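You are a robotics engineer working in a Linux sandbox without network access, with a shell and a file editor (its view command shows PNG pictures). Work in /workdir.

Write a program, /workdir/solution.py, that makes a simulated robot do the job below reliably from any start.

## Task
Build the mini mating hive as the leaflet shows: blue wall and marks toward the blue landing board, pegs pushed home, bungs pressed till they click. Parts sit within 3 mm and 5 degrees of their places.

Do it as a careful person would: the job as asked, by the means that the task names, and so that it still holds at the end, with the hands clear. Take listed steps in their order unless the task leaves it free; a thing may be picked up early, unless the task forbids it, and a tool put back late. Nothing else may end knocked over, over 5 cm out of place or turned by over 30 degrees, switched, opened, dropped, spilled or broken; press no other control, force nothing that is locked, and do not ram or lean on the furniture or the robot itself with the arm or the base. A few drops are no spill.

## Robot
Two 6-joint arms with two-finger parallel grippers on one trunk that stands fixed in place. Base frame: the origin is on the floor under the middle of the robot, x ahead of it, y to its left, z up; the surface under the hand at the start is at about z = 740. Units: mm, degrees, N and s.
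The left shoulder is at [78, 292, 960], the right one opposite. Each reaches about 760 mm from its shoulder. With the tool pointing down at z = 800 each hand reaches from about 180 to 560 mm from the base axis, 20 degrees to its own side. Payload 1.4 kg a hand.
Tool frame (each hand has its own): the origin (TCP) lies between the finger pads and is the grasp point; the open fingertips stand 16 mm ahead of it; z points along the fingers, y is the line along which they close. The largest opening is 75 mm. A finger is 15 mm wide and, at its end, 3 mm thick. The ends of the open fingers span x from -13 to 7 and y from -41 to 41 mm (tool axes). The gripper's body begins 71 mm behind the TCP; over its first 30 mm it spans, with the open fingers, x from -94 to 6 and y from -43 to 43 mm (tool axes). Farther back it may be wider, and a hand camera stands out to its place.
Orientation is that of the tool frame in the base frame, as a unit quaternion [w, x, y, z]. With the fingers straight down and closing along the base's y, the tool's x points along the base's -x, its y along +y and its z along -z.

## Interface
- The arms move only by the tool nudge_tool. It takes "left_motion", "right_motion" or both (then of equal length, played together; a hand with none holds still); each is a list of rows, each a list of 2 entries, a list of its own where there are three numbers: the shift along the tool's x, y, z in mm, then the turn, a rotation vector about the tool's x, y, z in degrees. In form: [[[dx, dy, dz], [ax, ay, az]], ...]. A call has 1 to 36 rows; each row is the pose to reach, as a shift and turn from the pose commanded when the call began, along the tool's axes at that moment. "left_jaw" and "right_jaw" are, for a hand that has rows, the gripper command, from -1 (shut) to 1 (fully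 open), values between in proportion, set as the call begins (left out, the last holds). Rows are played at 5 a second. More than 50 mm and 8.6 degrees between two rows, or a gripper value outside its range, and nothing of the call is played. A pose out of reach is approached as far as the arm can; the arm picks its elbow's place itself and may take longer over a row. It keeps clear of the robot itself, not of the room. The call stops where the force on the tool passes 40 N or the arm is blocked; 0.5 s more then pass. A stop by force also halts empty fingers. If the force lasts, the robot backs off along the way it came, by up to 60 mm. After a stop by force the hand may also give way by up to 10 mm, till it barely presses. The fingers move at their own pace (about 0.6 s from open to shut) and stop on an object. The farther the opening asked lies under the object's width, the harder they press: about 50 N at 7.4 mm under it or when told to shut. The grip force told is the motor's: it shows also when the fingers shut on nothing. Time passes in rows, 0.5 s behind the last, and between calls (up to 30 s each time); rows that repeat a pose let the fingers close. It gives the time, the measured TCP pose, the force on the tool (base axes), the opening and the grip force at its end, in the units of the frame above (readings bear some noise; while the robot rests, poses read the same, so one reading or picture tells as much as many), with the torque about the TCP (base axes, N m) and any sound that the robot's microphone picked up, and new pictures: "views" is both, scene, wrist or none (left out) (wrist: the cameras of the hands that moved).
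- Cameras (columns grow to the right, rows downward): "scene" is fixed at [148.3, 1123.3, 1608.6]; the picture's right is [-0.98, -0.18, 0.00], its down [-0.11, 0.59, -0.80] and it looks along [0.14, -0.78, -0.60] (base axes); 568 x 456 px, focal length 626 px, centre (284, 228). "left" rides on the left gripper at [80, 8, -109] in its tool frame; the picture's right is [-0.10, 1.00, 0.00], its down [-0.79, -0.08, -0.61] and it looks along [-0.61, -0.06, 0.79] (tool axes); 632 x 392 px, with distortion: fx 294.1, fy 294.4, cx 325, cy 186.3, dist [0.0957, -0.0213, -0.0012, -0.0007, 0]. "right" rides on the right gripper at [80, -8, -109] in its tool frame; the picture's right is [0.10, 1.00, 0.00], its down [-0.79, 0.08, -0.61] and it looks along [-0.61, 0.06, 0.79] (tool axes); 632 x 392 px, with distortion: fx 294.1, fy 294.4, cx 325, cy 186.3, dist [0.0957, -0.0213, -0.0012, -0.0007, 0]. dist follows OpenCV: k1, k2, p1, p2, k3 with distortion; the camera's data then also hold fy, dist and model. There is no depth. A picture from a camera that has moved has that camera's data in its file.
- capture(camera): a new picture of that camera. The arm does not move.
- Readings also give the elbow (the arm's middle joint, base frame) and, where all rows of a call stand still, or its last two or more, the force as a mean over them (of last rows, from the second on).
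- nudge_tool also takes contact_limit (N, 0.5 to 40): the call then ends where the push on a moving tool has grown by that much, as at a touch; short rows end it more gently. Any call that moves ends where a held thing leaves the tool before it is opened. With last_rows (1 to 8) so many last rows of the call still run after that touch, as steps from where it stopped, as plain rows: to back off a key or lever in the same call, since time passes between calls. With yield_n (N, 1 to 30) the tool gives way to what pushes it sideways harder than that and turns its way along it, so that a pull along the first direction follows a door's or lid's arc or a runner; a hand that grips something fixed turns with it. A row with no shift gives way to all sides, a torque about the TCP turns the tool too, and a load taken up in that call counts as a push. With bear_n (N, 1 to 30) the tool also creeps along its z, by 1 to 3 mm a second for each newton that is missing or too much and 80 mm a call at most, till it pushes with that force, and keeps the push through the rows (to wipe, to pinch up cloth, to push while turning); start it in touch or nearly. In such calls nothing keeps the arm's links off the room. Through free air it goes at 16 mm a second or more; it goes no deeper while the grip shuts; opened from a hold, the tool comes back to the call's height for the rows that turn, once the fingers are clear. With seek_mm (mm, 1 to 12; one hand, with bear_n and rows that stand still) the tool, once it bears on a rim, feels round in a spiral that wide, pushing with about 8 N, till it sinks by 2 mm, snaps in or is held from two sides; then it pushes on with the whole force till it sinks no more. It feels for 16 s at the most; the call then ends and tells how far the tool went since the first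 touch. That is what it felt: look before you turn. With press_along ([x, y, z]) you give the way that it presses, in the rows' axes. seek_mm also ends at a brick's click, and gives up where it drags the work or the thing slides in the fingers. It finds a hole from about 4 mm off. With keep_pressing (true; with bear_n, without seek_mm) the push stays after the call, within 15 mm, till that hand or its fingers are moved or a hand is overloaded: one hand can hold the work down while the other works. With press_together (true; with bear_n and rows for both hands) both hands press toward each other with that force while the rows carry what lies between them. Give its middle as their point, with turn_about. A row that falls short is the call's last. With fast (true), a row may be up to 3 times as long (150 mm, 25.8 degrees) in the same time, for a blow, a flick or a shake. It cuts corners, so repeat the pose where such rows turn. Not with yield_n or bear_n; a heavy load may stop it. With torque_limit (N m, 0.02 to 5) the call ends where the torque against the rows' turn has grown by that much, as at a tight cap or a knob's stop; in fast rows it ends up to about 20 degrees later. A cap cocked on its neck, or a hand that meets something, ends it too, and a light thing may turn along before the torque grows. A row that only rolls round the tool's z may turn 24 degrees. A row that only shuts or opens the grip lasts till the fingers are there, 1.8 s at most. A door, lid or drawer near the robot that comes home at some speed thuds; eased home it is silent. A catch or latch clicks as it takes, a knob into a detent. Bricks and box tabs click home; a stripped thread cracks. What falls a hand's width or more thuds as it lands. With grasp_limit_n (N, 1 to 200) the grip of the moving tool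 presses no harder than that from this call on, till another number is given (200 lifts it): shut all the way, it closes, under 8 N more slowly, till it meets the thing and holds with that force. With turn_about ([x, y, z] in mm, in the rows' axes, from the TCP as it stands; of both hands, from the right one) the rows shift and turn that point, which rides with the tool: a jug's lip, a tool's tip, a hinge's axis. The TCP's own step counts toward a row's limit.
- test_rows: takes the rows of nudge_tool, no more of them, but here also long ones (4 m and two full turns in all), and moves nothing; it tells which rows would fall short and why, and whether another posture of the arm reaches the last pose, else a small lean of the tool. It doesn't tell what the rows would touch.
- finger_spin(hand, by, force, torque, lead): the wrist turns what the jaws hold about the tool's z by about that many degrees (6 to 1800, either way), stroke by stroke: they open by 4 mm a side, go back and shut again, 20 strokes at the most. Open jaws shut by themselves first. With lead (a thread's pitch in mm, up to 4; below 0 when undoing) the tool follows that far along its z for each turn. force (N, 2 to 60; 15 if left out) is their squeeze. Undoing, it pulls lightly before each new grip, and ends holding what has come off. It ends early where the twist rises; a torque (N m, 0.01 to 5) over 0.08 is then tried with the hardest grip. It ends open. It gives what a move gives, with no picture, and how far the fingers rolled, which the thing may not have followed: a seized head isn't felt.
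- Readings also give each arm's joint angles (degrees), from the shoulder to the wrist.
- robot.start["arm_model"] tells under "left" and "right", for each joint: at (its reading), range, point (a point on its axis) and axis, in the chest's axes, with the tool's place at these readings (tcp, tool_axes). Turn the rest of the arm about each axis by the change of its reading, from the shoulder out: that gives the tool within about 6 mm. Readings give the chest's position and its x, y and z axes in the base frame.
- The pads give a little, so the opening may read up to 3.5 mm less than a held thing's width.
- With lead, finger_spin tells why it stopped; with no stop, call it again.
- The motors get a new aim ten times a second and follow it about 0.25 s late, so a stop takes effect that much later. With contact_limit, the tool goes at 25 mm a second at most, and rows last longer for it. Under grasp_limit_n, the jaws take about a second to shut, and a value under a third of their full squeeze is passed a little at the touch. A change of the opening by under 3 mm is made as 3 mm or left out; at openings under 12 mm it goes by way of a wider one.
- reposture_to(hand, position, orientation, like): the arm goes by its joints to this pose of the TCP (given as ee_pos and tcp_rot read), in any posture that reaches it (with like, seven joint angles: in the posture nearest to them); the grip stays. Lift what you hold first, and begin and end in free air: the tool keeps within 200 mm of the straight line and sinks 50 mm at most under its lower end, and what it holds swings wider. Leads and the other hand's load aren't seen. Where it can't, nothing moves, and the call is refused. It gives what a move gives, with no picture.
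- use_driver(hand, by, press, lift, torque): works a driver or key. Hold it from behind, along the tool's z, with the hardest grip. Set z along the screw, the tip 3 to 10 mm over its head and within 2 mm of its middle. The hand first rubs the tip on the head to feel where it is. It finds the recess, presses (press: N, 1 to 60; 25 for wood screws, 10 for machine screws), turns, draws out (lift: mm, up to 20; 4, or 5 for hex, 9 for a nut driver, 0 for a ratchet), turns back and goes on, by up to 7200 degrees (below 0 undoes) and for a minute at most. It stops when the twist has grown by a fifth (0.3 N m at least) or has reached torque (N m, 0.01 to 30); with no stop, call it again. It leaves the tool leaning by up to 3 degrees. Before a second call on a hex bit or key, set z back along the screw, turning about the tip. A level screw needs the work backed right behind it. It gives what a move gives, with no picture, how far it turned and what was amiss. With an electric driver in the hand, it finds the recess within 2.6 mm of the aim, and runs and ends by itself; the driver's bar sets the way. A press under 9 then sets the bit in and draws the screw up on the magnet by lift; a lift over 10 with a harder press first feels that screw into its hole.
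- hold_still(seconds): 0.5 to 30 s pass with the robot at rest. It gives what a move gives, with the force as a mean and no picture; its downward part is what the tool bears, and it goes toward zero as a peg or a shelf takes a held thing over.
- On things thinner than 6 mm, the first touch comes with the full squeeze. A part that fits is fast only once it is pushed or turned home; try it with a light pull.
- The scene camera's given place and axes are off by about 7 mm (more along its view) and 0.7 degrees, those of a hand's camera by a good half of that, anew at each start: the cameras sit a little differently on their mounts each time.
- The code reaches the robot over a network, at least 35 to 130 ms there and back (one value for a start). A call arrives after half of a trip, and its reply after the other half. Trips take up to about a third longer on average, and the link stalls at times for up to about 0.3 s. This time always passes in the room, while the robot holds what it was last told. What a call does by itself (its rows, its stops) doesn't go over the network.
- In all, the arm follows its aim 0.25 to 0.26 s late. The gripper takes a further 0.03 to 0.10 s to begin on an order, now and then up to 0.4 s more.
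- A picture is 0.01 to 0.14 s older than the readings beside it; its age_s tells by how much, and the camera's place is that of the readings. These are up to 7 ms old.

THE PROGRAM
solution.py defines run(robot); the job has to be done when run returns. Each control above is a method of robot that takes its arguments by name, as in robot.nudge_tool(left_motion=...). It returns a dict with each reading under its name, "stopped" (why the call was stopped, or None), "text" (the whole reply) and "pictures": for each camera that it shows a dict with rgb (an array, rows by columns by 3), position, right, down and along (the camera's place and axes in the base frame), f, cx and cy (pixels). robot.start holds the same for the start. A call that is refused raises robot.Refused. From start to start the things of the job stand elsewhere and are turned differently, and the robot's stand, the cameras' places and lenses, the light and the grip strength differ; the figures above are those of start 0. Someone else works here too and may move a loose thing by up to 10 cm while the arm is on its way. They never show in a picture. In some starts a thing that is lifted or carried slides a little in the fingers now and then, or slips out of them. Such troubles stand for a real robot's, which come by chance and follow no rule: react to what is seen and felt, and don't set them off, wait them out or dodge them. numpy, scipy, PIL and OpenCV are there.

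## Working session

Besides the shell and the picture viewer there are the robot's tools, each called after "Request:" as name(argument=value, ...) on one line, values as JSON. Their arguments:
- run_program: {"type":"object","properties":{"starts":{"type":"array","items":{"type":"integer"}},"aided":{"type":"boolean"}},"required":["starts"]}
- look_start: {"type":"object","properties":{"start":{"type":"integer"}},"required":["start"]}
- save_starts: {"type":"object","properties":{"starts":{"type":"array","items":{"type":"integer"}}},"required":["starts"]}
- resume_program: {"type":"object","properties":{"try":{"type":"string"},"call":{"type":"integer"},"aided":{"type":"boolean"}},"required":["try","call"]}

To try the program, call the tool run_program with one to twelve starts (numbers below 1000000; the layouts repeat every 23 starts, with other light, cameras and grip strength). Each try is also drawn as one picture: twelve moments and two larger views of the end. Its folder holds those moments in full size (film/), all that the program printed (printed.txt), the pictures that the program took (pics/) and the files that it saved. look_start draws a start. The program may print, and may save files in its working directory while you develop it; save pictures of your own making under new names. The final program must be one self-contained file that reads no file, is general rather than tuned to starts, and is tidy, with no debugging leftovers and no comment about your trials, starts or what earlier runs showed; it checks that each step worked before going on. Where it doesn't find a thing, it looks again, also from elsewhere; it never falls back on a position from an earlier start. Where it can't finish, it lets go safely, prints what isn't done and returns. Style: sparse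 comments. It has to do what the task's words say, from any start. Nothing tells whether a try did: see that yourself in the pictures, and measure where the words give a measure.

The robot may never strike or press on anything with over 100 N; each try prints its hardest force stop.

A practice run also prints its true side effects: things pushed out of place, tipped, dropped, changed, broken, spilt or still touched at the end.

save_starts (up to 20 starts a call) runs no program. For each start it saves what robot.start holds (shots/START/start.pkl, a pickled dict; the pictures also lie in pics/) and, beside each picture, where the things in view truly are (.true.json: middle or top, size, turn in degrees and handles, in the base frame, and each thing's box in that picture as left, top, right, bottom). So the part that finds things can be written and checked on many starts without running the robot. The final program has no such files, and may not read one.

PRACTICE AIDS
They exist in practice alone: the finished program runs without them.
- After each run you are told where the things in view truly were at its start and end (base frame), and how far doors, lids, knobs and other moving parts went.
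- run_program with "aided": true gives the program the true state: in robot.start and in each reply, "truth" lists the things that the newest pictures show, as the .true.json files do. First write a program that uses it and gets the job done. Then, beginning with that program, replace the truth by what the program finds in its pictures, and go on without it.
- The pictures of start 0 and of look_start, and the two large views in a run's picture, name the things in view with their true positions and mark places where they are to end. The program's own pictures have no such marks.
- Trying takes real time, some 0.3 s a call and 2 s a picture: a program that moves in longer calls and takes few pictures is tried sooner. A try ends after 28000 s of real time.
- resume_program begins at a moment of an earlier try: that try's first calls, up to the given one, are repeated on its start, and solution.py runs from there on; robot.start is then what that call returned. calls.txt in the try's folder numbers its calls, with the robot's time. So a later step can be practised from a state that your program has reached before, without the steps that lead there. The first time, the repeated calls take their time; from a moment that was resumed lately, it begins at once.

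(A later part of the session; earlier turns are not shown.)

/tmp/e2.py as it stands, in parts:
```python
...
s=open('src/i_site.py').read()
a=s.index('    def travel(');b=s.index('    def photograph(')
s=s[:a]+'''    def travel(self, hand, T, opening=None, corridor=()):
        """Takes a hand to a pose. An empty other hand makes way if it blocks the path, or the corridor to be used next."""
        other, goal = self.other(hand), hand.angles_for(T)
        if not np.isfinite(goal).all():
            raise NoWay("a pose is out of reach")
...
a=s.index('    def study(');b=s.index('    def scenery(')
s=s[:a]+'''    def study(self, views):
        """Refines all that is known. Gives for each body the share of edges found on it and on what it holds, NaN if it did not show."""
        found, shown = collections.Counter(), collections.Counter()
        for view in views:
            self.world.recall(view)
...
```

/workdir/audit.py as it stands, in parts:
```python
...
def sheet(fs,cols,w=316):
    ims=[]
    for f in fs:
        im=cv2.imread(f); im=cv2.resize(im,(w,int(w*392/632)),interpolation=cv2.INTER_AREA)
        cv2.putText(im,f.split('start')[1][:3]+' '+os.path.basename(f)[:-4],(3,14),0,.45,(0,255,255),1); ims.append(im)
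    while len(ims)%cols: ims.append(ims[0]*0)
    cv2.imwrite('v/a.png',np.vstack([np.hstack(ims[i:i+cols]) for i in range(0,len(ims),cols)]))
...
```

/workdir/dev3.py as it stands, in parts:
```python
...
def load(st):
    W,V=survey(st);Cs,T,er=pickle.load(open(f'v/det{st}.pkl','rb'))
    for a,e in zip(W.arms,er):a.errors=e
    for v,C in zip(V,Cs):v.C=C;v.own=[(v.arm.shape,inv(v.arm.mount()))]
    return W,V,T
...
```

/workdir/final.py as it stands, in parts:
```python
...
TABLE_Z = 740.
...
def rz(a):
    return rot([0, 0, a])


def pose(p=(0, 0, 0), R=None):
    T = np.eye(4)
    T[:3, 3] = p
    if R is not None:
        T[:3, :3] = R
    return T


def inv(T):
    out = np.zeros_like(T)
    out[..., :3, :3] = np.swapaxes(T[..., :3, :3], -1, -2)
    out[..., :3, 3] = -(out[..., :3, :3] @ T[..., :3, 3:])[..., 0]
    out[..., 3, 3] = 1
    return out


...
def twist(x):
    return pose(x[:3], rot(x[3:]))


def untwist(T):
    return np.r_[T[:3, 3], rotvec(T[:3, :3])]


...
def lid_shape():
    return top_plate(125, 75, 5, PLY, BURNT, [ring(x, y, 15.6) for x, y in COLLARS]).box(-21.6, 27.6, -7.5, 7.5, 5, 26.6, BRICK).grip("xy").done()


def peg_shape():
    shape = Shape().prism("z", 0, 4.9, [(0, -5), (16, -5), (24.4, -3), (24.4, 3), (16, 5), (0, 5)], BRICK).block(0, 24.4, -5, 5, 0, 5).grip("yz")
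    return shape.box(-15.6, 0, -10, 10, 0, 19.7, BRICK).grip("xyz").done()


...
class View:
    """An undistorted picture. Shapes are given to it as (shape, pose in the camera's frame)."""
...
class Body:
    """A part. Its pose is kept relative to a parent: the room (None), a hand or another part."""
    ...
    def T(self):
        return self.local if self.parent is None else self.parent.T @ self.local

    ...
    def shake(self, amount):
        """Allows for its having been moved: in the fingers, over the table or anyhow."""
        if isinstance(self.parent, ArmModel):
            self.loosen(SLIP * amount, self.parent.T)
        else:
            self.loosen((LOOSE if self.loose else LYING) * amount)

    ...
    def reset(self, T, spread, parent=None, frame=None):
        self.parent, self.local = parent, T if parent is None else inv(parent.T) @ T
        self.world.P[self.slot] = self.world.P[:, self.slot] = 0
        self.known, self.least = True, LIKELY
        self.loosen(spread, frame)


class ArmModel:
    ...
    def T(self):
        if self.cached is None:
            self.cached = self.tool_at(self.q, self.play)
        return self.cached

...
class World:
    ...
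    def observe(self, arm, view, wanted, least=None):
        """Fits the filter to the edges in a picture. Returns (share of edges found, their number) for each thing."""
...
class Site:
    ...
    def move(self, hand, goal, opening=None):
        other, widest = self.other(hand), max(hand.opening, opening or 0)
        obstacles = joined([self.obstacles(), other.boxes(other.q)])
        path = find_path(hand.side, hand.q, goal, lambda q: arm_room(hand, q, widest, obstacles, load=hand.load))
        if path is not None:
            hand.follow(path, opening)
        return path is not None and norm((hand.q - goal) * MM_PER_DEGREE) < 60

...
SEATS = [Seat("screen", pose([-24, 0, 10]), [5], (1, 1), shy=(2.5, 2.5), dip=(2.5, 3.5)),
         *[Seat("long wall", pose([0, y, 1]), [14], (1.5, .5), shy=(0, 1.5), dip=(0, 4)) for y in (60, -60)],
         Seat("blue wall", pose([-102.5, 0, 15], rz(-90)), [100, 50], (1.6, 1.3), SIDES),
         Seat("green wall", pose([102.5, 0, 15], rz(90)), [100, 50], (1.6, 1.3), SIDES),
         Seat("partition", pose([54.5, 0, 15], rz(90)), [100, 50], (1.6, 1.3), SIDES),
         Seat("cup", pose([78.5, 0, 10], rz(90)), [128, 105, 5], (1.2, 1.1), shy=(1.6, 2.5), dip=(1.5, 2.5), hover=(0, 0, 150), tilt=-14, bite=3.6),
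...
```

```bash
cd /workdir && rm -f v/a.png && python3 - <<'E'
import cv2,numpy as np
ims=[]
for n in ['623_left','625_left','634_left','681_left','685_left','708_left','723_left','737_left','750_left']:
    im=cv2.imread(f'runs/028_start103/pics/{n}.png'); cv2.putText(im,n,(3,385),0,.6,(0,255,255),1); ims.append(cv2.resize(im,(527,327),interpolation=cv2.INTER_AREA))
cv2.imwrite('v/a.png',np.vstack([np.hstack(ims[i:i+3]) for i in (0,3,6)]))
E
```

```text
(no output)
```

View /workdir/v/a.png

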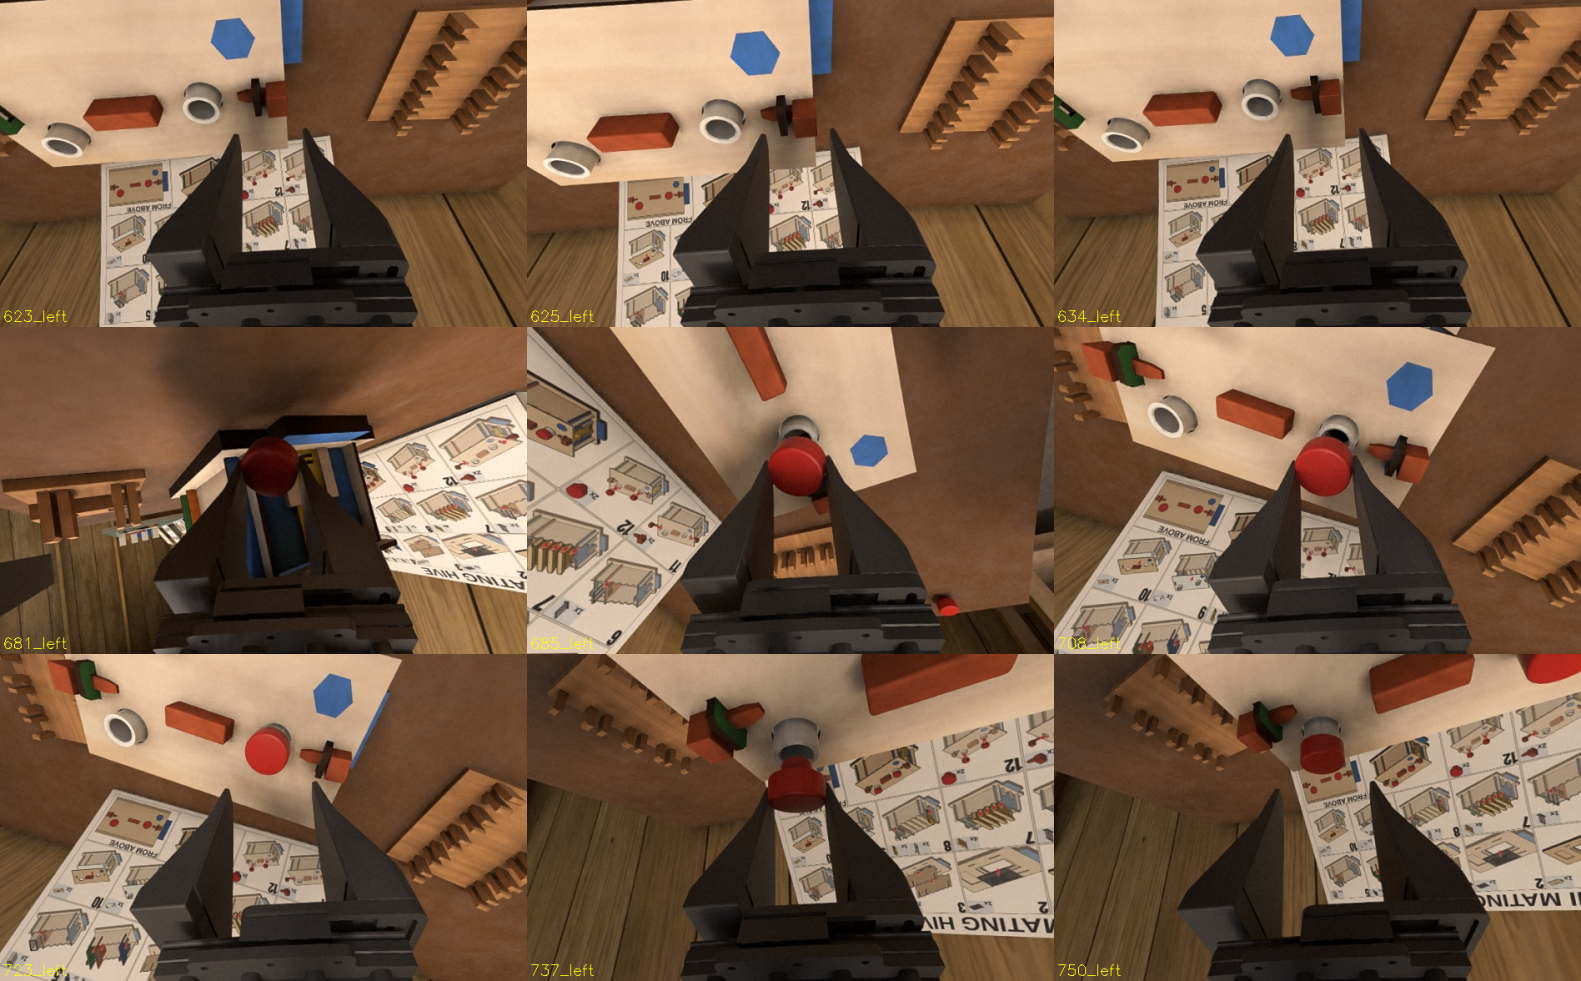

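```bash
cd /workdir && cat src/e_world.py src/d_view.py | head -420; cat refind.py | head -60
```

```text
# ---------------------------------------------------------------- what is known: a Kalman filter over arms and parts

LYING, LOOSE, SLIP = np.array([1, 1, 0, 0, 0, .6]), np.array([1, 1, 1, 2, 2, 2]), np.array([1, .05, 1, .1, 1.5, .1])
DOUBTFUL, LIKELY, FAINT = .62, .45, .27


class Body:
    """A part. Its pose is kept relative to a parent: the room (None), a hand or another part."""

    def __init__(self, world, name, shape, loose=True):
        self.world, self.name, self.shape, self.loose, self.slot = world, name, shape, loose, world.allot(6)
        self.parent, self.local, self.known, self.least = None, np.eye(4), False, LIKELY
        world.bodies.append(self)

    @property
    def T(self):
        return self.local if self.parent is None else self.parent.T @ self.local

    def jacobian(self):
        J = np.zeros((6, len(self.world.P))) if self.parent is None else self.parent.jacobian()
        J[:, self.slot] += adjoint(self.T)
        return J

    def loosen(self, spread, frame=None):
        """Adds uncertainty along the axes of a frame; by default the room's, at the body's origin."""
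        A = adjoint(inv(self.T) @ (pose(self.T[:3, 3]) if frame is None else frame))
        self.world.P[self.slot, self.slot] += A @ np.diag(np.square(spread)) @ A.T

    def shake(self, amount):
        """Allows for its having been moved: in the fingers, over the table or anyhow."""
        if isinstance(self.parent, ArmModel):
            self.loosen(SLIP * amount, self.parent.T)
        else:
            self.loosen((LOOSE if self.loose else LYING) * amount)

    def attach(self, parent):
        T, J, P = self.T, self.jacobian(), self.world.P
        F = np.eye(len(P))
        F[self.slot] = adjoint(inv(T)) @ (J if parent is None else J - parent.jacobian())
        self.world.P = F @ P @ F.T
        self.parent, self.local = parent, T if parent is None else inv(parent.T) @ T

    def reset(self, T, spread, parent=None, frame=None):
        self.parent, self.local = parent, T if parent is None else inv(parent.T) @ T
        self.world.P[self.slot] = self.world.P[:, self.slot] = 0
        self.known, self.least = True, LIKELY
        self.loosen(spread, frame)


class ArmModel:
    """Where a hand and its camera truly are, given the motor readings."""
    OFFSET, BASE, PLAY, MOUNT, DRIFT = (slice(k, k + 6) for k in range(0, 30, 6))
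    DRIFT_SPREAD = np.array([.07, .06, .06, .1, .1, .12])
    PLAY_SCALE = np.array([.2, 3, 3, .4, .6, .8])

    def __init__(self, world, name):
        self.world, self.name, self.side = world, name, 1 if name == "left" else -1
        self.slot, self.origin = world.allot(30), pose([60, 300 * self.side, 960])
        self.errors = np.r_[np.zeros(6), 0, 0, -2, 0, -.6, 0, -.19, -.19, -.07, -.09, -.15, -.13, np.zeros(12)]
        spread = np.r_[.8, .9, 1.2, 3.5, 2, 2.5, 5, 5, 4, .5, .5, .2, [.05] * 6, 2.5, 2.5, 4.5, .3, .3, .3, self.DRIFT_SPREAD]
        usual, mix = np.array([15., 20, 85, 75, 90, 15]), np.eye(30)
        mix[6:9, :6] = -(adjoint(pose(-forward(self.side, usual)[:3, 3])) @ joint_twists(self.side, usual))[:3]
        world.P[self.slot, self.slot] = mix @ np.diag(spread ** 2) @ mix.T
        self.q, self.command, self.play, self.opening, self.cached = None, None, np.zeros(6), 75., None

    def read(self, reply):
        q = np.delete(reply[self.name + "_joint angles"], 2)
        T = pose(reply[self.name + "_ee_pos"], quaternion_matrix(reply[self.name + "_tcp_rot"]))
        J = adjoint(inv(T)) @ joint_twists(self.side, q)
        weight = 1 / np.square([.12, .12, .12, .06, .06, .06])
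        q = q + np.linalg.solve(J.T * weight @ J + np.eye(6) / .04 ** 2, J.T @ (weight * untwist(inv(forward(self.side, q)) @ T)))
        if self.command is None:
            self.command = self.q = q
        least, most = (np.tanh((self.command - q + stray) / self.PLAY_SCALE) for stray in (-.2, .2))
        self.assume(q, np.clip((self.link - q) / self.errors[self.PLAY], least, most), reply[self.name + "_gripper_width"])

    @property
    def link(self):
        """The readings less the play in the gears."""
        return self.q + self.errors[self.PLAY] * self.play

    def assume(self, q, play, opening):
        moved = np.maximum(abs(q + self.errors[self.PLAY] * play - self.link) - .04, 0)
        kept = np.exp(-moved / 30 - .05 * min(moved.max(), 2))
        drift = np.arange(len(self.world.P))[self.slot][self.DRIFT]
        self.errors[self.DRIFT] *= kept
        self.world.P[drift] *= kept[:, None]
        self.world.P[:, drift] *= kept
        self.world.P[drift, drift] += (1 - kept ** 2) * self.DRIFT_SPREAD ** 2
        self.q, self.play, self.opening, self.cached = q, play, opening, None

    def true_angles(self, q, play):
        e, pitch, roll = self.errors, (q[..., 1:4].sum(-1) - 180) * RAD, (q[..., 4] - 90) * RAD
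        q = q + e[self.OFFSET] + e[self.PLAY] * play + e[self.DRIFT]
        q[..., 3] -= np.sin(pitch) * (.35 + .25 * np.cos(roll))
        q[..., 4] -= np.sin(roll) * np.cos(pitch) * .28
        return q

    def base(self):
        return self.origin @ twist(self.errors[self.BASE]) @ inv(self.origin)

    def tool_at(self, q, play=0):
        return self.base() @ forward(self.side, self.true_angles(q, play))

    def angles_for(self, T, play=0):
        """Motor angles that truly bring the tool to T."""
        goal = inverse(self.side, inv(self.base()) @ T)
        q = goal - self.errors[self.OFFSET]
        return q + goal - self.true_angles(q, play)

    @property
    def T(self):
        if self.cached is None:
            self.cached = self.tool_at(self.q, self.play)
        return self.cached

    def mount(self):
        return camera_mount(self.side) @ twist(self.errors[self.MOUNT])

    def camera(self):
        return self.T @ self.mount()

    def jacobian(self, of_camera=False):
        J, own = np.zeros((6, len(self.world.P))), np.zeros((6, 30))
        own[:, self.OFFSET] = own[:, self.DRIFT] = adjoint(self.base()) @ joint_twists(self.side, self.true_angles(self.q, self.play))
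        own[:, self.PLAY] = own[:, self.OFFSET] * self.play
        own[:, self.BASE] = adjoint(self.origin)
        if of_camera:
            own[:, self.MOUNT] = adjoint(self.camera())
        J[:, self.slot] = own
        return J

    @property
    def shape(self):
        return gripper_shape(self.side, self.opening)


class World:
    SLACK = np.square([.1, .1, .1, .05, .05, .05])

    def __init__(self):
        self.P, self.bodies, self.arms = np.zeros((0, 0)), [], []

    def allot(self, size):
        self.P = np.pad(self.P, (0, size))
        return slice(len(self.P) - size, len(self.P))

    def state(self):
        return [a.errors.copy() for a in self.arms], [b.local for b in self.bodies]

    def set_state(self, state, change):
        for arm, errors in zip(self.arms, state[0]):
            arm.errors, arm.cached = errors + change[arm.slot], None
        for body, local in zip(self.bodies, state[1]):
            body.local = local @ twist(change[body.slot])

    def snapshot(self):
        return self.state(), self.P.copy(), [(b.parent, b.known, b.least) for b in self.bodies]

    def restore(self, snapshot):
        self.P = snapshot[1].copy()
        self.set_state(snapshot[0], np.zeros(len(self.P)))
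        for body, standing in zip(self.bodies, snapshot[2]):
            body.parent, body.known, body.least = standing

    def constrain(self, A, values, spread):
        """Takes in that A @ (change of state) should be these values."""
        PA = self.P @ A.T
        gain = PA @ np.linalg.inv(A @ PA + np.diag(np.square(spread)))
        self.set_state(self.state(), gain @ values)
        self.P = self.P - gain @ PA.T

    def recall(self, view=None):
        """Puts the arms as they were in a view, or as they are now."""
        for k, arm in enumerate(self.arms):
            arm.assume(*(view.postures[k] if view else arm.posture))

    def in_view(self, arm, view):
        eye = inv(arm.camera())
        return [t for t in self.arms + [b for b in self.bodies if b.known] if view.may_show(t.shape, eye @ t.T)]

    def observe(self, arm, view, wanted, least=None):
        """Fits the filter to the edges in a picture. Returns (share of edges found, their number) for each thing."""
        things, start = self.in_view(arm, view), self.state()
        shapes = [thing.shape for thing in things]
        result, used = {}, [t for t in things if t in wanted]
        while used:
            scores, change, shrink = self.fit_edges(arm, view, things, shapes, used, start)
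            result.update(scores)
            wrong = [t for t in used if scores[t][0] < (least or t.least) and scores[t][1] >= 8]
            if not wrong:
                self.P = self.P - shrink
                self.P = (self.P + self.P.T) / 2
                break
            used = [t for t in used if t not in wrong]
            self.set_state(start, 0 * change)
        return result

    def fit_edges(self, arm, view, things, shapes, used, start):
        n, change, slack = 6 * len(used), np.zeros(len(self.P)), np.zeros(6 * len(used))
        belief, limit = None, 30.
        while True:
            eye, J = inv(arm.camera()), arm.jacobian(of_camera=True)
            A = np.vstack([adjoint(inv(t.T)) @ (t.jacobian() - J) for t in used])
            prior = A @ self.P @ A.T + np.diag(np.tile(self.SLACK, len(used)))
            belief = prior if belief is None else belief
            items = [(shape, eye @ t.T) for shape, t in zip(shapes, things)]
            order, matches, widest = [things.index(t) for t in used], [], 0
            for k, e in enumerate(view.edges(items, order, eye[:3, 2], 6. if limit > 8 else 4.)):
                part = slice(6 * k, 6 * k + 6)
                if len(e) >= 8:
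                    j = view.jacobian(e, items[order[k]][1])
                    spread = np.clip(1.5 * np.sqrt(((j @ belief[part, part]) * j).sum(1)), 1.2, limit / 2)
                    widest = max(widest, np.median(spread))
                    matches.append((used[k], part, j, spread, view.scan(e, np.ceil(2 * np.percentile(spread, 80)))))
            here = A @ change
            y, scores = here + slack, {t: (0., 0) for t in used}
            for narrowing in (1., .7, .5, .35):
                H, b = np.zeros((n, n)), np.zeros(n)
                for thing, part, j, spread, scan in matches:
                    expected = j @ (y - here)[part]
                    place, strength = nearest_steps(scan, expected, np.maximum(spread * narrowing, 1))
                    scale = np.maximum(spread * narrowing * .6, .45)
                    weight = strength / (scale ** 2 + (place - expected) ** 2) / 4
                    H[part, part], b[part] = j.T * weight @ j, j.T @ (weight * (place + j @ here[part]))
                    scores[thing] = (np.mean((abs(place - expected) < .9) & (strength > 0)), len(j))
                solver = np.linalg.inv(np.eye(n) + H @ prior)
                y = prior @ solver @ b
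            change = self.P @ A.T @ solver @ b
            slack = y - A @ change
            self.set_state(start, change)
            if widest < 1.6 and np.abs(y - here).max() < 1.5 or limit < 2.5:
                return scores, change, self.P @ A.T @ solver @ H @ A @ self.P
            belief, limit = 9 * prior @ solver + .1 * belief, min(limit, 2 * widest + 2) * .6

    def find_fingers(self, arm, view):
        """Corrects the camera's place on the hand from the outline of the fingers."""
        T, grid = inv(arm.mount()), np.arange(-13.5, 14, 1.5)
        e = view.edges([(arm.shape, T)], [0], -T[:3, 2], 6.)[0]
        dark = cv2.GaussianBlur(((view.rgb.max(2) < 80) & (np.ptp(view.rgb, axis=2) < 20)).astype(np.float32), (0, 0), 2)
        shifts = np.array(list(itertools.product(grid, repeat=3)))
        uv, outward = view.pixels(apply(T, e.points) + shifts[:, None]), 3 * e.normal * np.where(e.inside[:, :1], 1, -1)
        best = shifts[(sample(dark, uv - outward) - sample(dark, uv + outward)).mean(1).argmax()]
        A = np.eye(len(self.P))[arm.slot][arm.MOUNT][:3]
        self.constrain(A, -best, [1.2, 1.2, 1.5])
        self.observe(arm, view, [arm], LIKELY)


# ---------------------------------------------------------------- pictures

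NEAR = 25.


def features(rgb):
    total = rgb.sum(-1, keepdims=True)
    return np.concatenate([2.2 * np.sqrt(total / 765 + .01), -3 * np.diff(rgb, axis=-1) / (total + 45)], -1).astype(np.float32)


def sample(image, uv):
    uv = np.asarray(uv, np.float32)
    return cv2.remap(image, uv[..., 0], uv[..., 1], cv2.INTER_LINEAR, borderMode=cv2.BORDER_REPLICATE)


class Edges:
    """Points along the visible edges of a shape, with the colours expected on their two sides."""

    def __init__(self, **columns):
        self.__dict__.update(columns)

    def only(self, keep):
        return Edges(**{name: column[keep] for name, column in self.__dict__.items()})

    def __len__(self):
        return len(self.points)


class View:
    """An undistorted picture. Shapes are given to it as (shape, pose in the camera's frame)."""

    def __init__(self, picture, arm=None, postures=()):
        self.arm, self.postures = arm, postures
        self.h, self.w = picture["rgb"].shape[:2]
        self.f, self.c = picture["f"], np.array([picture["cx"], picture["cy"]])
        lens = np.array([[self.f, 0, self.c[0]], [0, picture.get("fy", self.f), self.c[1]], [0, 0, 1]])
        ideal = np.array([[self.f, 0, self.c[0]], [0, self.f, self.c[1]], [0, 0, 1]])
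        distortion = np.array(picture.get("dist", np.zeros(5)), float)
        mx, my = cv2.initUndistortRectifyMap(lens, distortion, None, ideal, (self.w, self.h), cv2.CV_32FC1)
        self.rgb = cv2.remap(picture["rgb"], mx, my, cv2.INTER_CUBIC, borderMode=cv2.BORDER_REPLICATE)
        self.valid = (mx > 1) & (mx < self.w - 2) & (my > 1) & (my < self.h - 2)
        self.behind_hand = np.arange(self.h)[:, None] > self.c[1] + .42 * self.f
        U, _, V = np.linalg.svd(np.c_[picture["right"], picture["down"], picture["along"]])
        self.camera = pose(picture["position"], U @ V)

    @property
    @functools.lru_cache(1)
    def light(self):
        return cv2.GaussianBlur(cv2.LUT(self.rgb, (255 * np.linspace(0, 1, 256) ** 2.2).astype(np.float32)), (0, 0), .6)

    def pixels(self, P):
        return P[..., :2] / np.maximum(P[..., 2:], 1) * self.f + self.c

    def may_show(self, shape, T):
        x, y, z = apply(T, shape.centre)
        return abs(x) < 1.1 * z + 1.5 * shape.radius and abs(y) < .7 * z + 1.25 * shape.radius

    def clipped(self, loop):
        kept = []
        for a, b in zip(loop, np.roll(loop, -1, 0)):
            kept += [a] * bool(a[2] > NEAR)
            if (a[2] > NEAR) != (b[2] > NEAR):
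                kept.append(a + (b - a) * (NEAR - a[2]) / (b[2] - a[2]))
        return np.round(self.pixels(np.reshape(kept, (-1, 3))) * 16).astype(np.int32)

    def render(self, items):
        """Inverse depth and face number of each pixel."""
        depth, face = np.zeros((self.h, self.w), np.float32), np.full((self.h, self.w), -1, np.int32)
        xs = ((np.arange(self.w) - self.c[0]) / self.f).astype(np.float32)
        ys = ((np.arange(self.h) - self.c[1]) / self.f).astype(np.float32)[:, None]
        first = 0
        for shape, T in items:
            P, N = apply(T, shape.vertices), shape.normals @ T[:3, :3].T
            offset = (N * apply(T, shape.anchors)).sum(1) + shape.lifts
            fixed = np.round(np.clip(self.pixels(P), -20000, 20000) * 16).astype(np.int32)
            low = np.maximum(np.minimum.reduceat(fixed[shape.corners], shape.first_corners) // 16, 0)
            high = np.minimum(np.maximum.reduceat(fixed[shape.corners], shape.first_corners) // 16 + 2, (self.w, self.h))
            nearest, farthest = (f.reduceat(P[shape.corners, 2], shape.first_corners) for f in (np.minimum, np.maximum))
            low[nearest < NEAR], high[nearest < NEAR] = 0, (self.w, self.h)
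            for k in np.flatnonzero((offset < -.3) & (high > low).all(1) & (farthest > NEAR)).tolist():
                (x0, y0), (x1, y1) = low[k].tolist(), high[k].tolist()
                loops = [fixed[loop] if nearest[k] >= NEAR else self.clipped(P[loop]) for loop in shape.faces[k][0]]
                mask = cv2.fillPoly(np.zeros((y1 - y0, x1 - x0), np.uint8), [p for p in loops if len(p)], 1, shift=4, offset=(-16 * x0, -16 * y0))
                a, b, c = (N[k] / offset[k]).tolist()
                plane = np.minimum(a * xs[x0:x1] + (b * ys[y0:y1] + c), 1 / (max(float(nearest[k]), NEAR) - .5))
                mask = mask.view(bool) & (plane > depth[y0:y1, x0:x1])
                np.copyto(depth[y0:y1, x0:x1], plane, where=mask)
                np.copyto(face[y0:y1, x0:x1], first + k, where=mask)
            first += len(shape.faces)
        return depth, face

    def edges(self, items, wanted, up, spacing=4.):
        _, face = self.render(items)
        normals = np.vstack([s.normals @ T[:3, :3].T for s, T in items] + [up])
        offsets = (normals * np.vstack([apply(T, s.anchors) for s, T in items] + [-1e6 * up])).sum(1)
        colours = np.vstack([s.colours for s, _ in items] + [TABLE])
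        looks = features(colours * (.74 + .26 * normals @ up)[:, None])
        first, found = np.cumsum([0] + [len(s.faces) for s, _ in items]), []
        for k in wanted:
            shape, T = items[k]
            P, E = apply(T, shape.vertices), shape.edges
            front = offsets[first[k]:first[k + 1]] < 0
            shown = np.where(shape.rounded, front[E[:, 2]] ^ front[E[:, 3]], front[E[:, 2]] | front[E[:, 3]])
            index = np.flatnonzero(shown & (P[E[:, :2], 2] > 12).all(1))
            along = self.pixels(P[E[index, 1]]) - self.pixels(P[E[index, 0]])
            length = norm(along, axis=1) + 1e-9
            count = np.where(length > 1.5, np.clip(np.round(length / spacing), 1, 200), 0).astype(int)
            j = np.repeat(np.arange(len(index)), count)
            share = (np.arange(len(j)) - np.repeat(np.cumsum(count) - count, count) + .5) / count[j]
            points = shape.vertices[E[index[j], 0]] * (1 - share[:, None]) + shape.vertices[E[index[j], 1]] * share[:, None]
            e = Edges(points=points, uv=self.pixels(apply(T, points)), index=index[j], share=share,
                      normal=(along / length[:, None])[j, ::-1] * [1, -1])
            e = e.only(((e.uv > 4) & (e.uv < (self.w - 5, self.h - 5))).all(1))
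            Q, clear, own, beside = apply(T, e.points), np.ones(len(e), bool), np.zeros(len(e), bool), []
            for step in (-1.7, 1.7):
                x, y = np.round(e.uv + step * e.normal).astype(int).T
                i = face[y, x]
                adjacent = (i[:, None] == first[k] + E[e.index, 2:]).any(1)
                height = (normals[i] * Q).sum(1) - offsets[i]
                own |= adjacent | ((abs(height) < 1.5) & (i >= first[k]) & (i < first[k + 1]))
                clear &= self.valid[y, x] & (adjacent | (height > -.6))
                beside.append(i)
            a, b = beside
            alike, step = (colours[a] == colours[b]).all(1), looks[b] - looks[a]
            size = norm(step, axis=1)
            e.step = step / (size[:, None] + 1e-6) * np.where(alike, abs((normals[a] - normals[b]) @ up) > .6, size > .25)[:, None]
            e.inside = np.stack([(i >= first[k]) & (i < first[k + 1]) for i in beside], 1)
            flat = ((normals[a] * normals[b]).sum(1) > .9) | shape.outline_only
            found.append(e.only(clear & own & ~(alike & flat)))
        return found

    def scan(self, e, reach):
        """Across each edge point: offsets, how well the colour step there fits, and where steps peak."""
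        offsets = np.arange(-reach - 1.5, reach + 1.6, .5)
        line = e.uv[:, None] + offsets[None, :, None] * e.normal[:, None]
        light = sum(sample(self.light, line + s * (e.normal[:, None, ::-1] * [1, -1])) for s in (-1.2, 0, 1.2)) / 3
        slope = norm(light[:, 4:] - light[:, :-4], axis=2)
        look = features(255 * (light / 255) ** (1 / 2.2))
        step = (look[:, 4:] - look[:, :-4])[:, 1:-1]
        fit = np.where(e.step.any(1)[:, None], np.maximum((step * e.step[:, None]).sum(2), 0), .6 * norm(step, axis=2))
        a, b, c = slope[:, :-2], slope[:, 1:-1], slope[:, 2:]
        peak = (b >= a) & (b > c) & (fit > .05)
        return offsets[3:-3] + .25 * np.clip((a - c) / np.minimum(a - 2 * b + c, -1e-6), -1, 1), peak * fit / (fit + .25)

    def jacobian(self, e, T):
        """Pixel motion across the edges for a twist of the shape in its own frame."""
        Q = apply(T, e.points)
        G = np.c_[e.normal, -(e.normal * Q[:, :2]).sum(1) / Q[:, 2]] * (self.f / Q[:, 2:]) @ T[:3, :3]
        return np.c_[G, np.cross(e.points, G) * RAD]


def nearest_steps(scan, expected, spread):
    places, strength = scan
    score = strength * np.exp(-.5 * ((places - expected[:, None]) / np.reshape(spread, (-1, 1))) ** 2)
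    rows, best = np.arange(len(places)), score.argmax(1)
    return places[rows, best], np.where(score[rows, best] > .01, strength[rows, best], 0)

# refind.py RUN:call ... (or 'all'): replays the search after a drop on the saved pictures
exec(open('dry.py').read().split("def nudge")[0])
import re
exec('def log2'+open('dev2.py').read().split('def log2')[1].split('def plot')[0]) if 'log2' not in globals() else None
TN={'long wall':'long side','blue wall':'entrance wall','green wall':'vent wall','partition':'partition','screen':'screen','cup':'cup','ladder':'ladder','frame':'mini frame','yellow slide':'entrance slide','white slide':'vent slide','cover':'cover','lid':'hive lid','peg':'peg','bung':'bung'}
def events():
    for d in sorted(glob.glob('runs/027_start*')):
        for l in open(d+'/dev.txt'):
            if ' DROPPED' in l: yield d[5:],int(l.split()[0])
def replay(run,n,rounds=1):
    L=log2(run); lines=[(int(l.split()[0]),l.split(None,2)[2].strip()) for l in open(f'runs/{run}/dev.txt') if l.split() and l.split()[0].isdigit()]
    name=next(t for k,t in lines if k==n and t.startswith('DROPPED'))[8:]
    cp=max(int(f.split('cp')[-1][:-3]) for f in glob.glob(f'runs/{run}/cp*.pk') if int(f.split('cp')[-1][:-3])<=n)
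    f=Fake(int(run.split('start')[1])%23);f.start=L[cp];B=Builder(f);DEV.update(file=None,path='v/refind%d.txt'%os.getpid(),n=0,t=0)
    load_state(B,pickle.load(open(f'runs/{run}/cp{cp}.pk','rb')))
    part=min((p for p in B.named(name) if p not in B.seated),key=lambda p:norm(p.T[:2,3]))
    mv=[t for k,t in lines if k<=n and t.startswith(('move','pick'))][-1]; hand=B.hands[' right ' in mv]
    local=twist(np.array([t for k,t in lines if k<=n and t.startswith('in hand')][-1].split('[')[1][:-1].split(),float))
    ends=[k for k,t in lines if k>n and t.startswith('see')][:rounds]; V=[]
    for o in L[cp+1:ends[-1]+1]:
        for a in B.hands:
            r=o['kw'].get(a.name+'_motion')
            if r:a.command=inverse(a.side,forward(a.side,a.command)@twist(np.r_[r[-1][0],r[-1][1]]))
            if not abs(a.command-np.delete(o[a.name+'_joint angles'],2)).max()<5: a.command=np.delete(o[a.name+'_joint angles'],2)
            a.read(o)
        if o['n']==n: part.reset(hand.T@local,LOOSE); part.reset(B.fallen(part),LOOSE)
        for a in B.hands:
            if a.name in o['pictures'] and o['n']>n: V.append(View(pic(run,o,a.name),a,[h.posture for h in B.hands]))
    tr=[t for o in L[n+1:ends[-1]+1] for t in o.get('truth',[]) if TN[name] in t['name']]
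    return B,part,V,tr
def verdict(part,tr):
    v=part.shape.vertices; c=apply(part.T,(v.min(0)+v.max(0))/2)
    if not tr: return 'no truth'
    t=min(tr,key=lambda t:norm(t['centre']-c))
    return f"off {norm(t['centre']-c):.0f} yaw {np.degrees(np.arctan2(part.T[1,0],part.T[0,0])):.0f}/{t['yaw']:.0f} tilt {np.degrees(np.arccos(np.clip(part.T[2,2],-1,1))):.0f}/{t.get('tilt',0)}"
if __name__=='__main__':
    ev=list(events()); a=sys.argv[1:]
    ev=ev[int(a[0][3:])::2] if a[0].startswith('all') else [(x.split(':')[0],int(x.split(':')[1])) for x in a]
    for run,n in ev:
        t=time.time();B,part,V,tr=replay(run,n); part.shake(3); B.study(V); last=part.T
        ok=B.relocate(part,V,False)
        print(run,n,part.name,len(V),ok,round(B.certainty[part],2),verdict(part,tr),'| from last',np.round(difference(part.shape,last,part.T)),round(time.time()-t),'s',flush=True)
```

```bash
cd /workdir && rm -f v/a.png && python3 - <<'E'
import cv2,numpy as np
ims=[]
for n,(x,y) in [('625_left',(315,140)),('634_left',(320,115)),('685_left',(345,190)),('708_left',(415,160)),('712_left',(415,160)),('723_left',(390,130))]:
    im=cv2.imread(f'runs/028_start103/pics/{n}.png')[y-55:y+55,x-70:x+70]; im=cv2.resize(im,None,fx=3.7,fy=3.7,interpolation=cv2.INTER_CUBIC); cv2.putText(im,n,(3,20),0,.6,(0,0,0),1); ims.append(im)
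cv2.imwrite('v/a.png',np.vstack([np.hstack(ims[i:i+3]) for i in (0,3)]))
E
sed -n 600,696p runs/028_start103/calls.txt | awk '{printf "%s:%s ",$1,$2}'
```

```text
600:1225.6 601:1227.4 602:1228.2 603:1229.1 604:1231.7 605:1232.5 606:1239.0 607:1242.6 608:1243.3 609:1245.5 610:1246.2 611:1248.5 612:1254.1 613:1254.8 614:1255.6 615:1256.6 616:1259.2 617:1260.0 618:1265.4 619:1266.2 620:1268.3 621:1269.1 622:1271.4 623:1272.8 624:1274.2 625:1276.2 626:1277.0 627:1277.8 628:1285.4 629:1291.8 630:1292.6 631:1295.7 632:1296.5 633:1299.9 634:1301.7 635:1303.4 636:1305.4 637:1307.4 638:1309.4 639:1311.4 640:1313.4 641:1315.4 642:1317.3 643:1318.1 644:1320.3 645:1321.1 646:1322.9 647:1323.7 648:1329.2 649:1329.9 650:1352.4 651:1355.3 652:1356.0 653:1358.3 654:1359.1 655:1360.8 656:1361.5 657:1364.1 658:1365.9 659:1367.7 660:1369.7 661:1371.7 662:1373.7 663:1375.6 664:1376.4 665:1377.4 666:1380.0 667:1380.8 668:1385.3 669:1386.1 670:1388.1 671:1388.9 672:1391.1 673:1392.6 674:1394.6 675:1395.4 676:1400.4 677:1406.2 678:1410.4 679:1411.2 680:1413.3 681:1414.1 682:1416.9 683:1419.1 684:1420.7 685:1422.5 686:1424.5 687:1426.4 688:1428.4 689:1430.4 690:1431.2 691:1432.6 692:1435.2 693:1436.0 694:1441.1 695:1444.9 
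```

View /workdir/v/a.png

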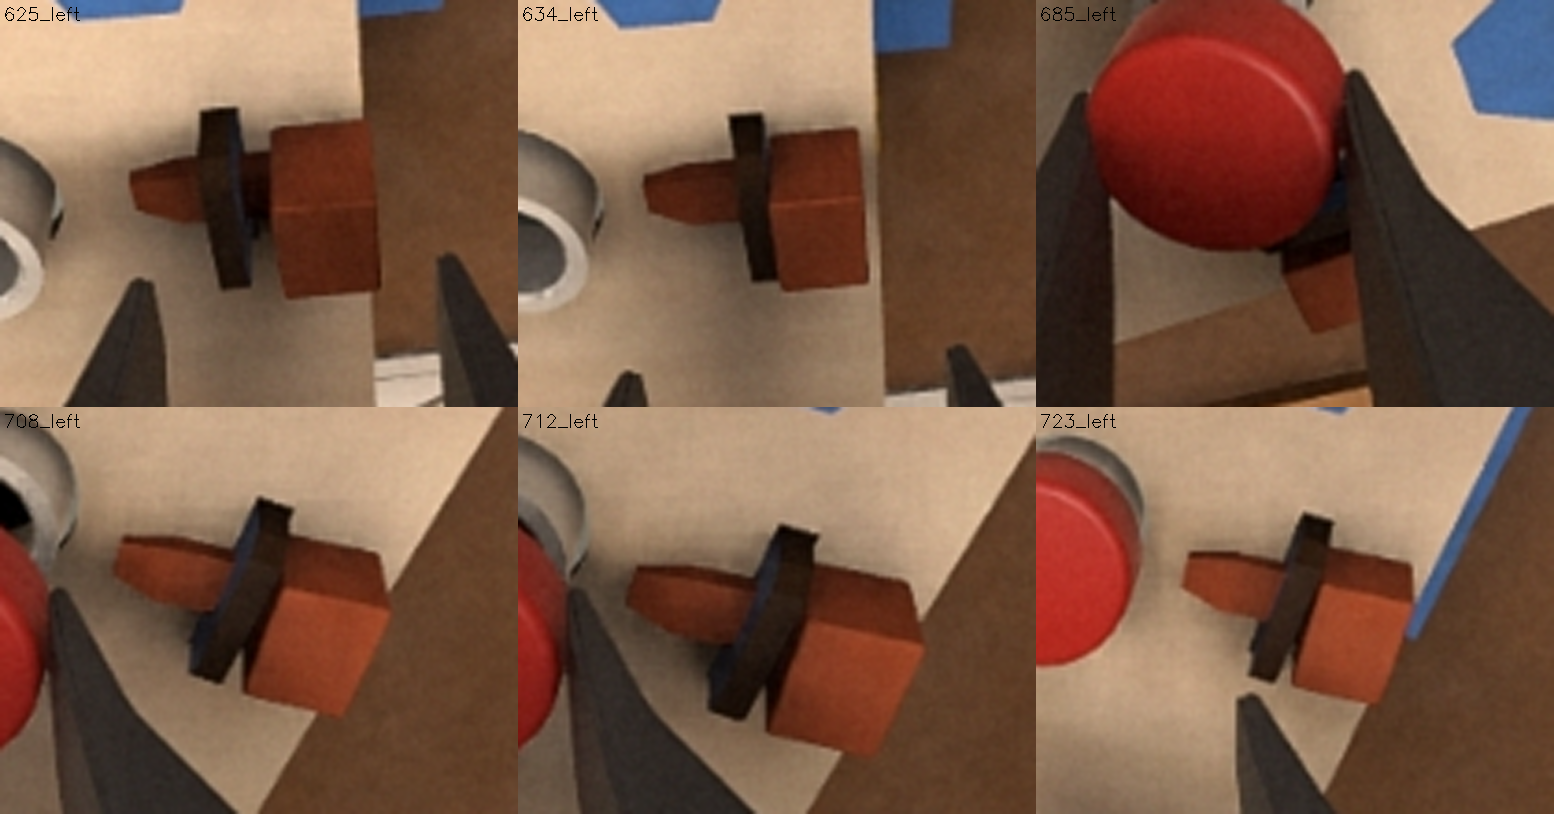

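```bash
cd /workdir && cat > meas.py <<'E'
import json,sys
from final import *
from PIL import Image
def view(s,n):
    d=json.load(open(f'runs/028_start{s}/pics/{n}.json')); d['rgb']=np.array(Image.open(f'runs/028_start{s}/pics/{n}.png').convert('RGB')); return View(d)
class Eye:
    def __init__(s,w,v): s.w,s.v=w,v
    def camera(s): return s.v.camera
    def jacobian(s,of_camera=False): return np.zeros((6,len(s.w.P)))
def measure(s,n,c,yaw):
    v=view(s,n); best=None
    seats={k:[x for x in SEATS if x.name==k] for k in('lid','peg')}
    r=np.random.default_rng(0)
    for t in range(14):
        w=World(); lid=Body(w,'lid',lid_shape()); pegs=[Body(w,'peg',peg_shape()) for _ in range(2)]
        F=pose([*c,TABLE_Z+15],rz(yaw)); F[2,3]=869.2-seats['lid'][0].pose[2,3]
        lid.reset(F@seats['lid'][0].pose@twist(r.normal(size=6)*[6,6,3,2,2,2]*(t>0)),[9,9,6,3,3,3])
        e=Eye(w,v); w.observe(e,v,[lid],.01); lid.shake(1); sc=w.observe(e,v,[lid],.01)
        for p,st in zip(pegs,seats['peg']): p.reset(lid.T@inv(seats['lid'][0].pose)@st.pose,[1.5,1.5,.2,.2,.2,4],lid)
        sc=w.observe(e,v,[lid,*pegs],.01)
        if best is None or sc[lid][0]>best[0]: best=(sc[lid][0],[(untwist(inv(inv(seats['lid'][0].pose)@st.pose)@p.local).round(1)[[0,1,5]],np.round(sc.get(p,(0,0)),2)) for p,st in zip(pegs,seats['peg'])])
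    print(s,n,round(best[0],2),best[1])
for n in ['634_left','708_left','710_left','712_left','723_left']: measure(103,n,(446,22),-90)
E
python3 meas.py; grep -n "Seat(" src/j_route.py | cut -c1-230
```

```text
103 634_left 0.73 [(array([-1.6, -0.4, -0.2]), array([ 0.69, 67.  ])), (array([ 0.1,  0.7, -0. ]), array([ 0.13, 39.  ]))]
103 708_left 0.74 [(array([-1. , -0.5,  5.2]), array([ 0.78, 90.  ])), (array([-0.3, -0.2,  0.2]), array([ 0.67, 99.  ]))]
103 710_left 0.71 [(array([-1. , -0.5,  5.3]), array([ 0.77, 93.  ])), (array([-0.3, -0.2,  0.1]), array([ 0.68, 99.  ]))]
103 712_left 0.72 [(array([-1. , -0.5,  5.3]), array([ 0.75, 93.  ])), (array([-0.3, -0.2,  0.3]), array([  0.63, 104.  ]))]
103 723_left 0.75 [(array([-1.5, -0.4,  4.5]), array([ 0.9, 60. ])), (array([-0.4, -0.2,  0.1]), array([ 0.69, 81.  ]))]
11:SEATS = [Seat("screen", pose([-24, 0, 10]), [5], (1, 1), shy=(2.5, 2.5), dip=(2.5, 3.5)),
12:         *[Seat("long wall", pose([0, y, 1]), [14], (1.5, .5), shy=(0, 1.5), dip=(0, 4)) for y in (60, -60)],
13:         Seat("blue wall", pose([-102.5, 0, 15], rz(-90)), [100, 50], (1.6, 1.3), SIDES),
14:         Seat("green wall", pose([102.5, 0, 15], rz(90)), [100, 50], (1.6, 1.3), SIDES),
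15:         Seat("partition", pose([54.5, 0, 15], rz(90)), [100, 50], (1.6, 1.3), SIDES),
16:         Seat("cup", pose([78.5, 0, 10], rz(90)), [128, 105, 5], (1.2, 1.1), shy=(1.6, 2.5), dip=(1.5, 2.5), hover=(0, 0, 150), tilt=-14, bite=3.6),
17:         Seat("ladder", pose([78.5, 0, 14.2], rz(90)), [126, 95], (.9, 1.2), ("cup",)),
18:         *[Seat("frame", pose([x, 0, 38.5], rz(90)), [78, 13], (1.3, 1), SIDES) for x in NOTCHES],
19:         Seat("yellow slide", pose([-107.5, 0, 15], rz(-90)), [50], (.6, 2), ENDS[:1], drops=(0, 14, 28), hover=(-13, 0, 66)),
20:         Seat("white slide", pose([107.5, 0, 15], rz(90)), [50], (.6, 2), ENDS[1:], drops=(0, 14, 28), hover=(13, 0, 66)),
21:         Seat("cover", pose([0, 0, 115]), [23], (1, 1.5), ENDS, (1.8, 0), (-.6, 0), bite=1.3, sink=9),
22:         Seat("lid", pose([0, 0, 118]), [20], (1, 1), ENDS, (1.8, 0), (-.6, 0), bite=1.1, sink=9),
23:         *[Seat("peg", pose([105 * s, 0, 123], rz(90 + 90 * s)), [23.5], (1, 1.2), (end,), way=np.array([s, 0, 0])) for s, end in zip((-1, 1), ENDS)],
24:         *[Seat("bung", pose([x, y, 138]), [12], (1.1, 1.1), ("cover",), bite=.8) for x, y in COLLARS]]
```

```bash
cd /workdir && python3 - <<'E'
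from audit import sheet
import glob,os,shutil
def fs(s,a,b,k):
    L=[f for f in sorted(glob.glob(f'runs/028_start{s}/pics/*.png'),key=lambda f:int(os.path.basename(f).split('_')[0])) if a<=int(os.path.basename(f).split('_')[0])<=b and 'scene' not in f]
    print(len(L)); return [L[int(i*len(L)/k)] for i in range(k)]
sheet(fs(108,676,915,35),5); shutil.move('v/a.png','v/s108.png')
sheet(fs(105,612,1035,30),5); shutil.move('v/a.png','v/s105.png')
E
```

```text
100
51
```

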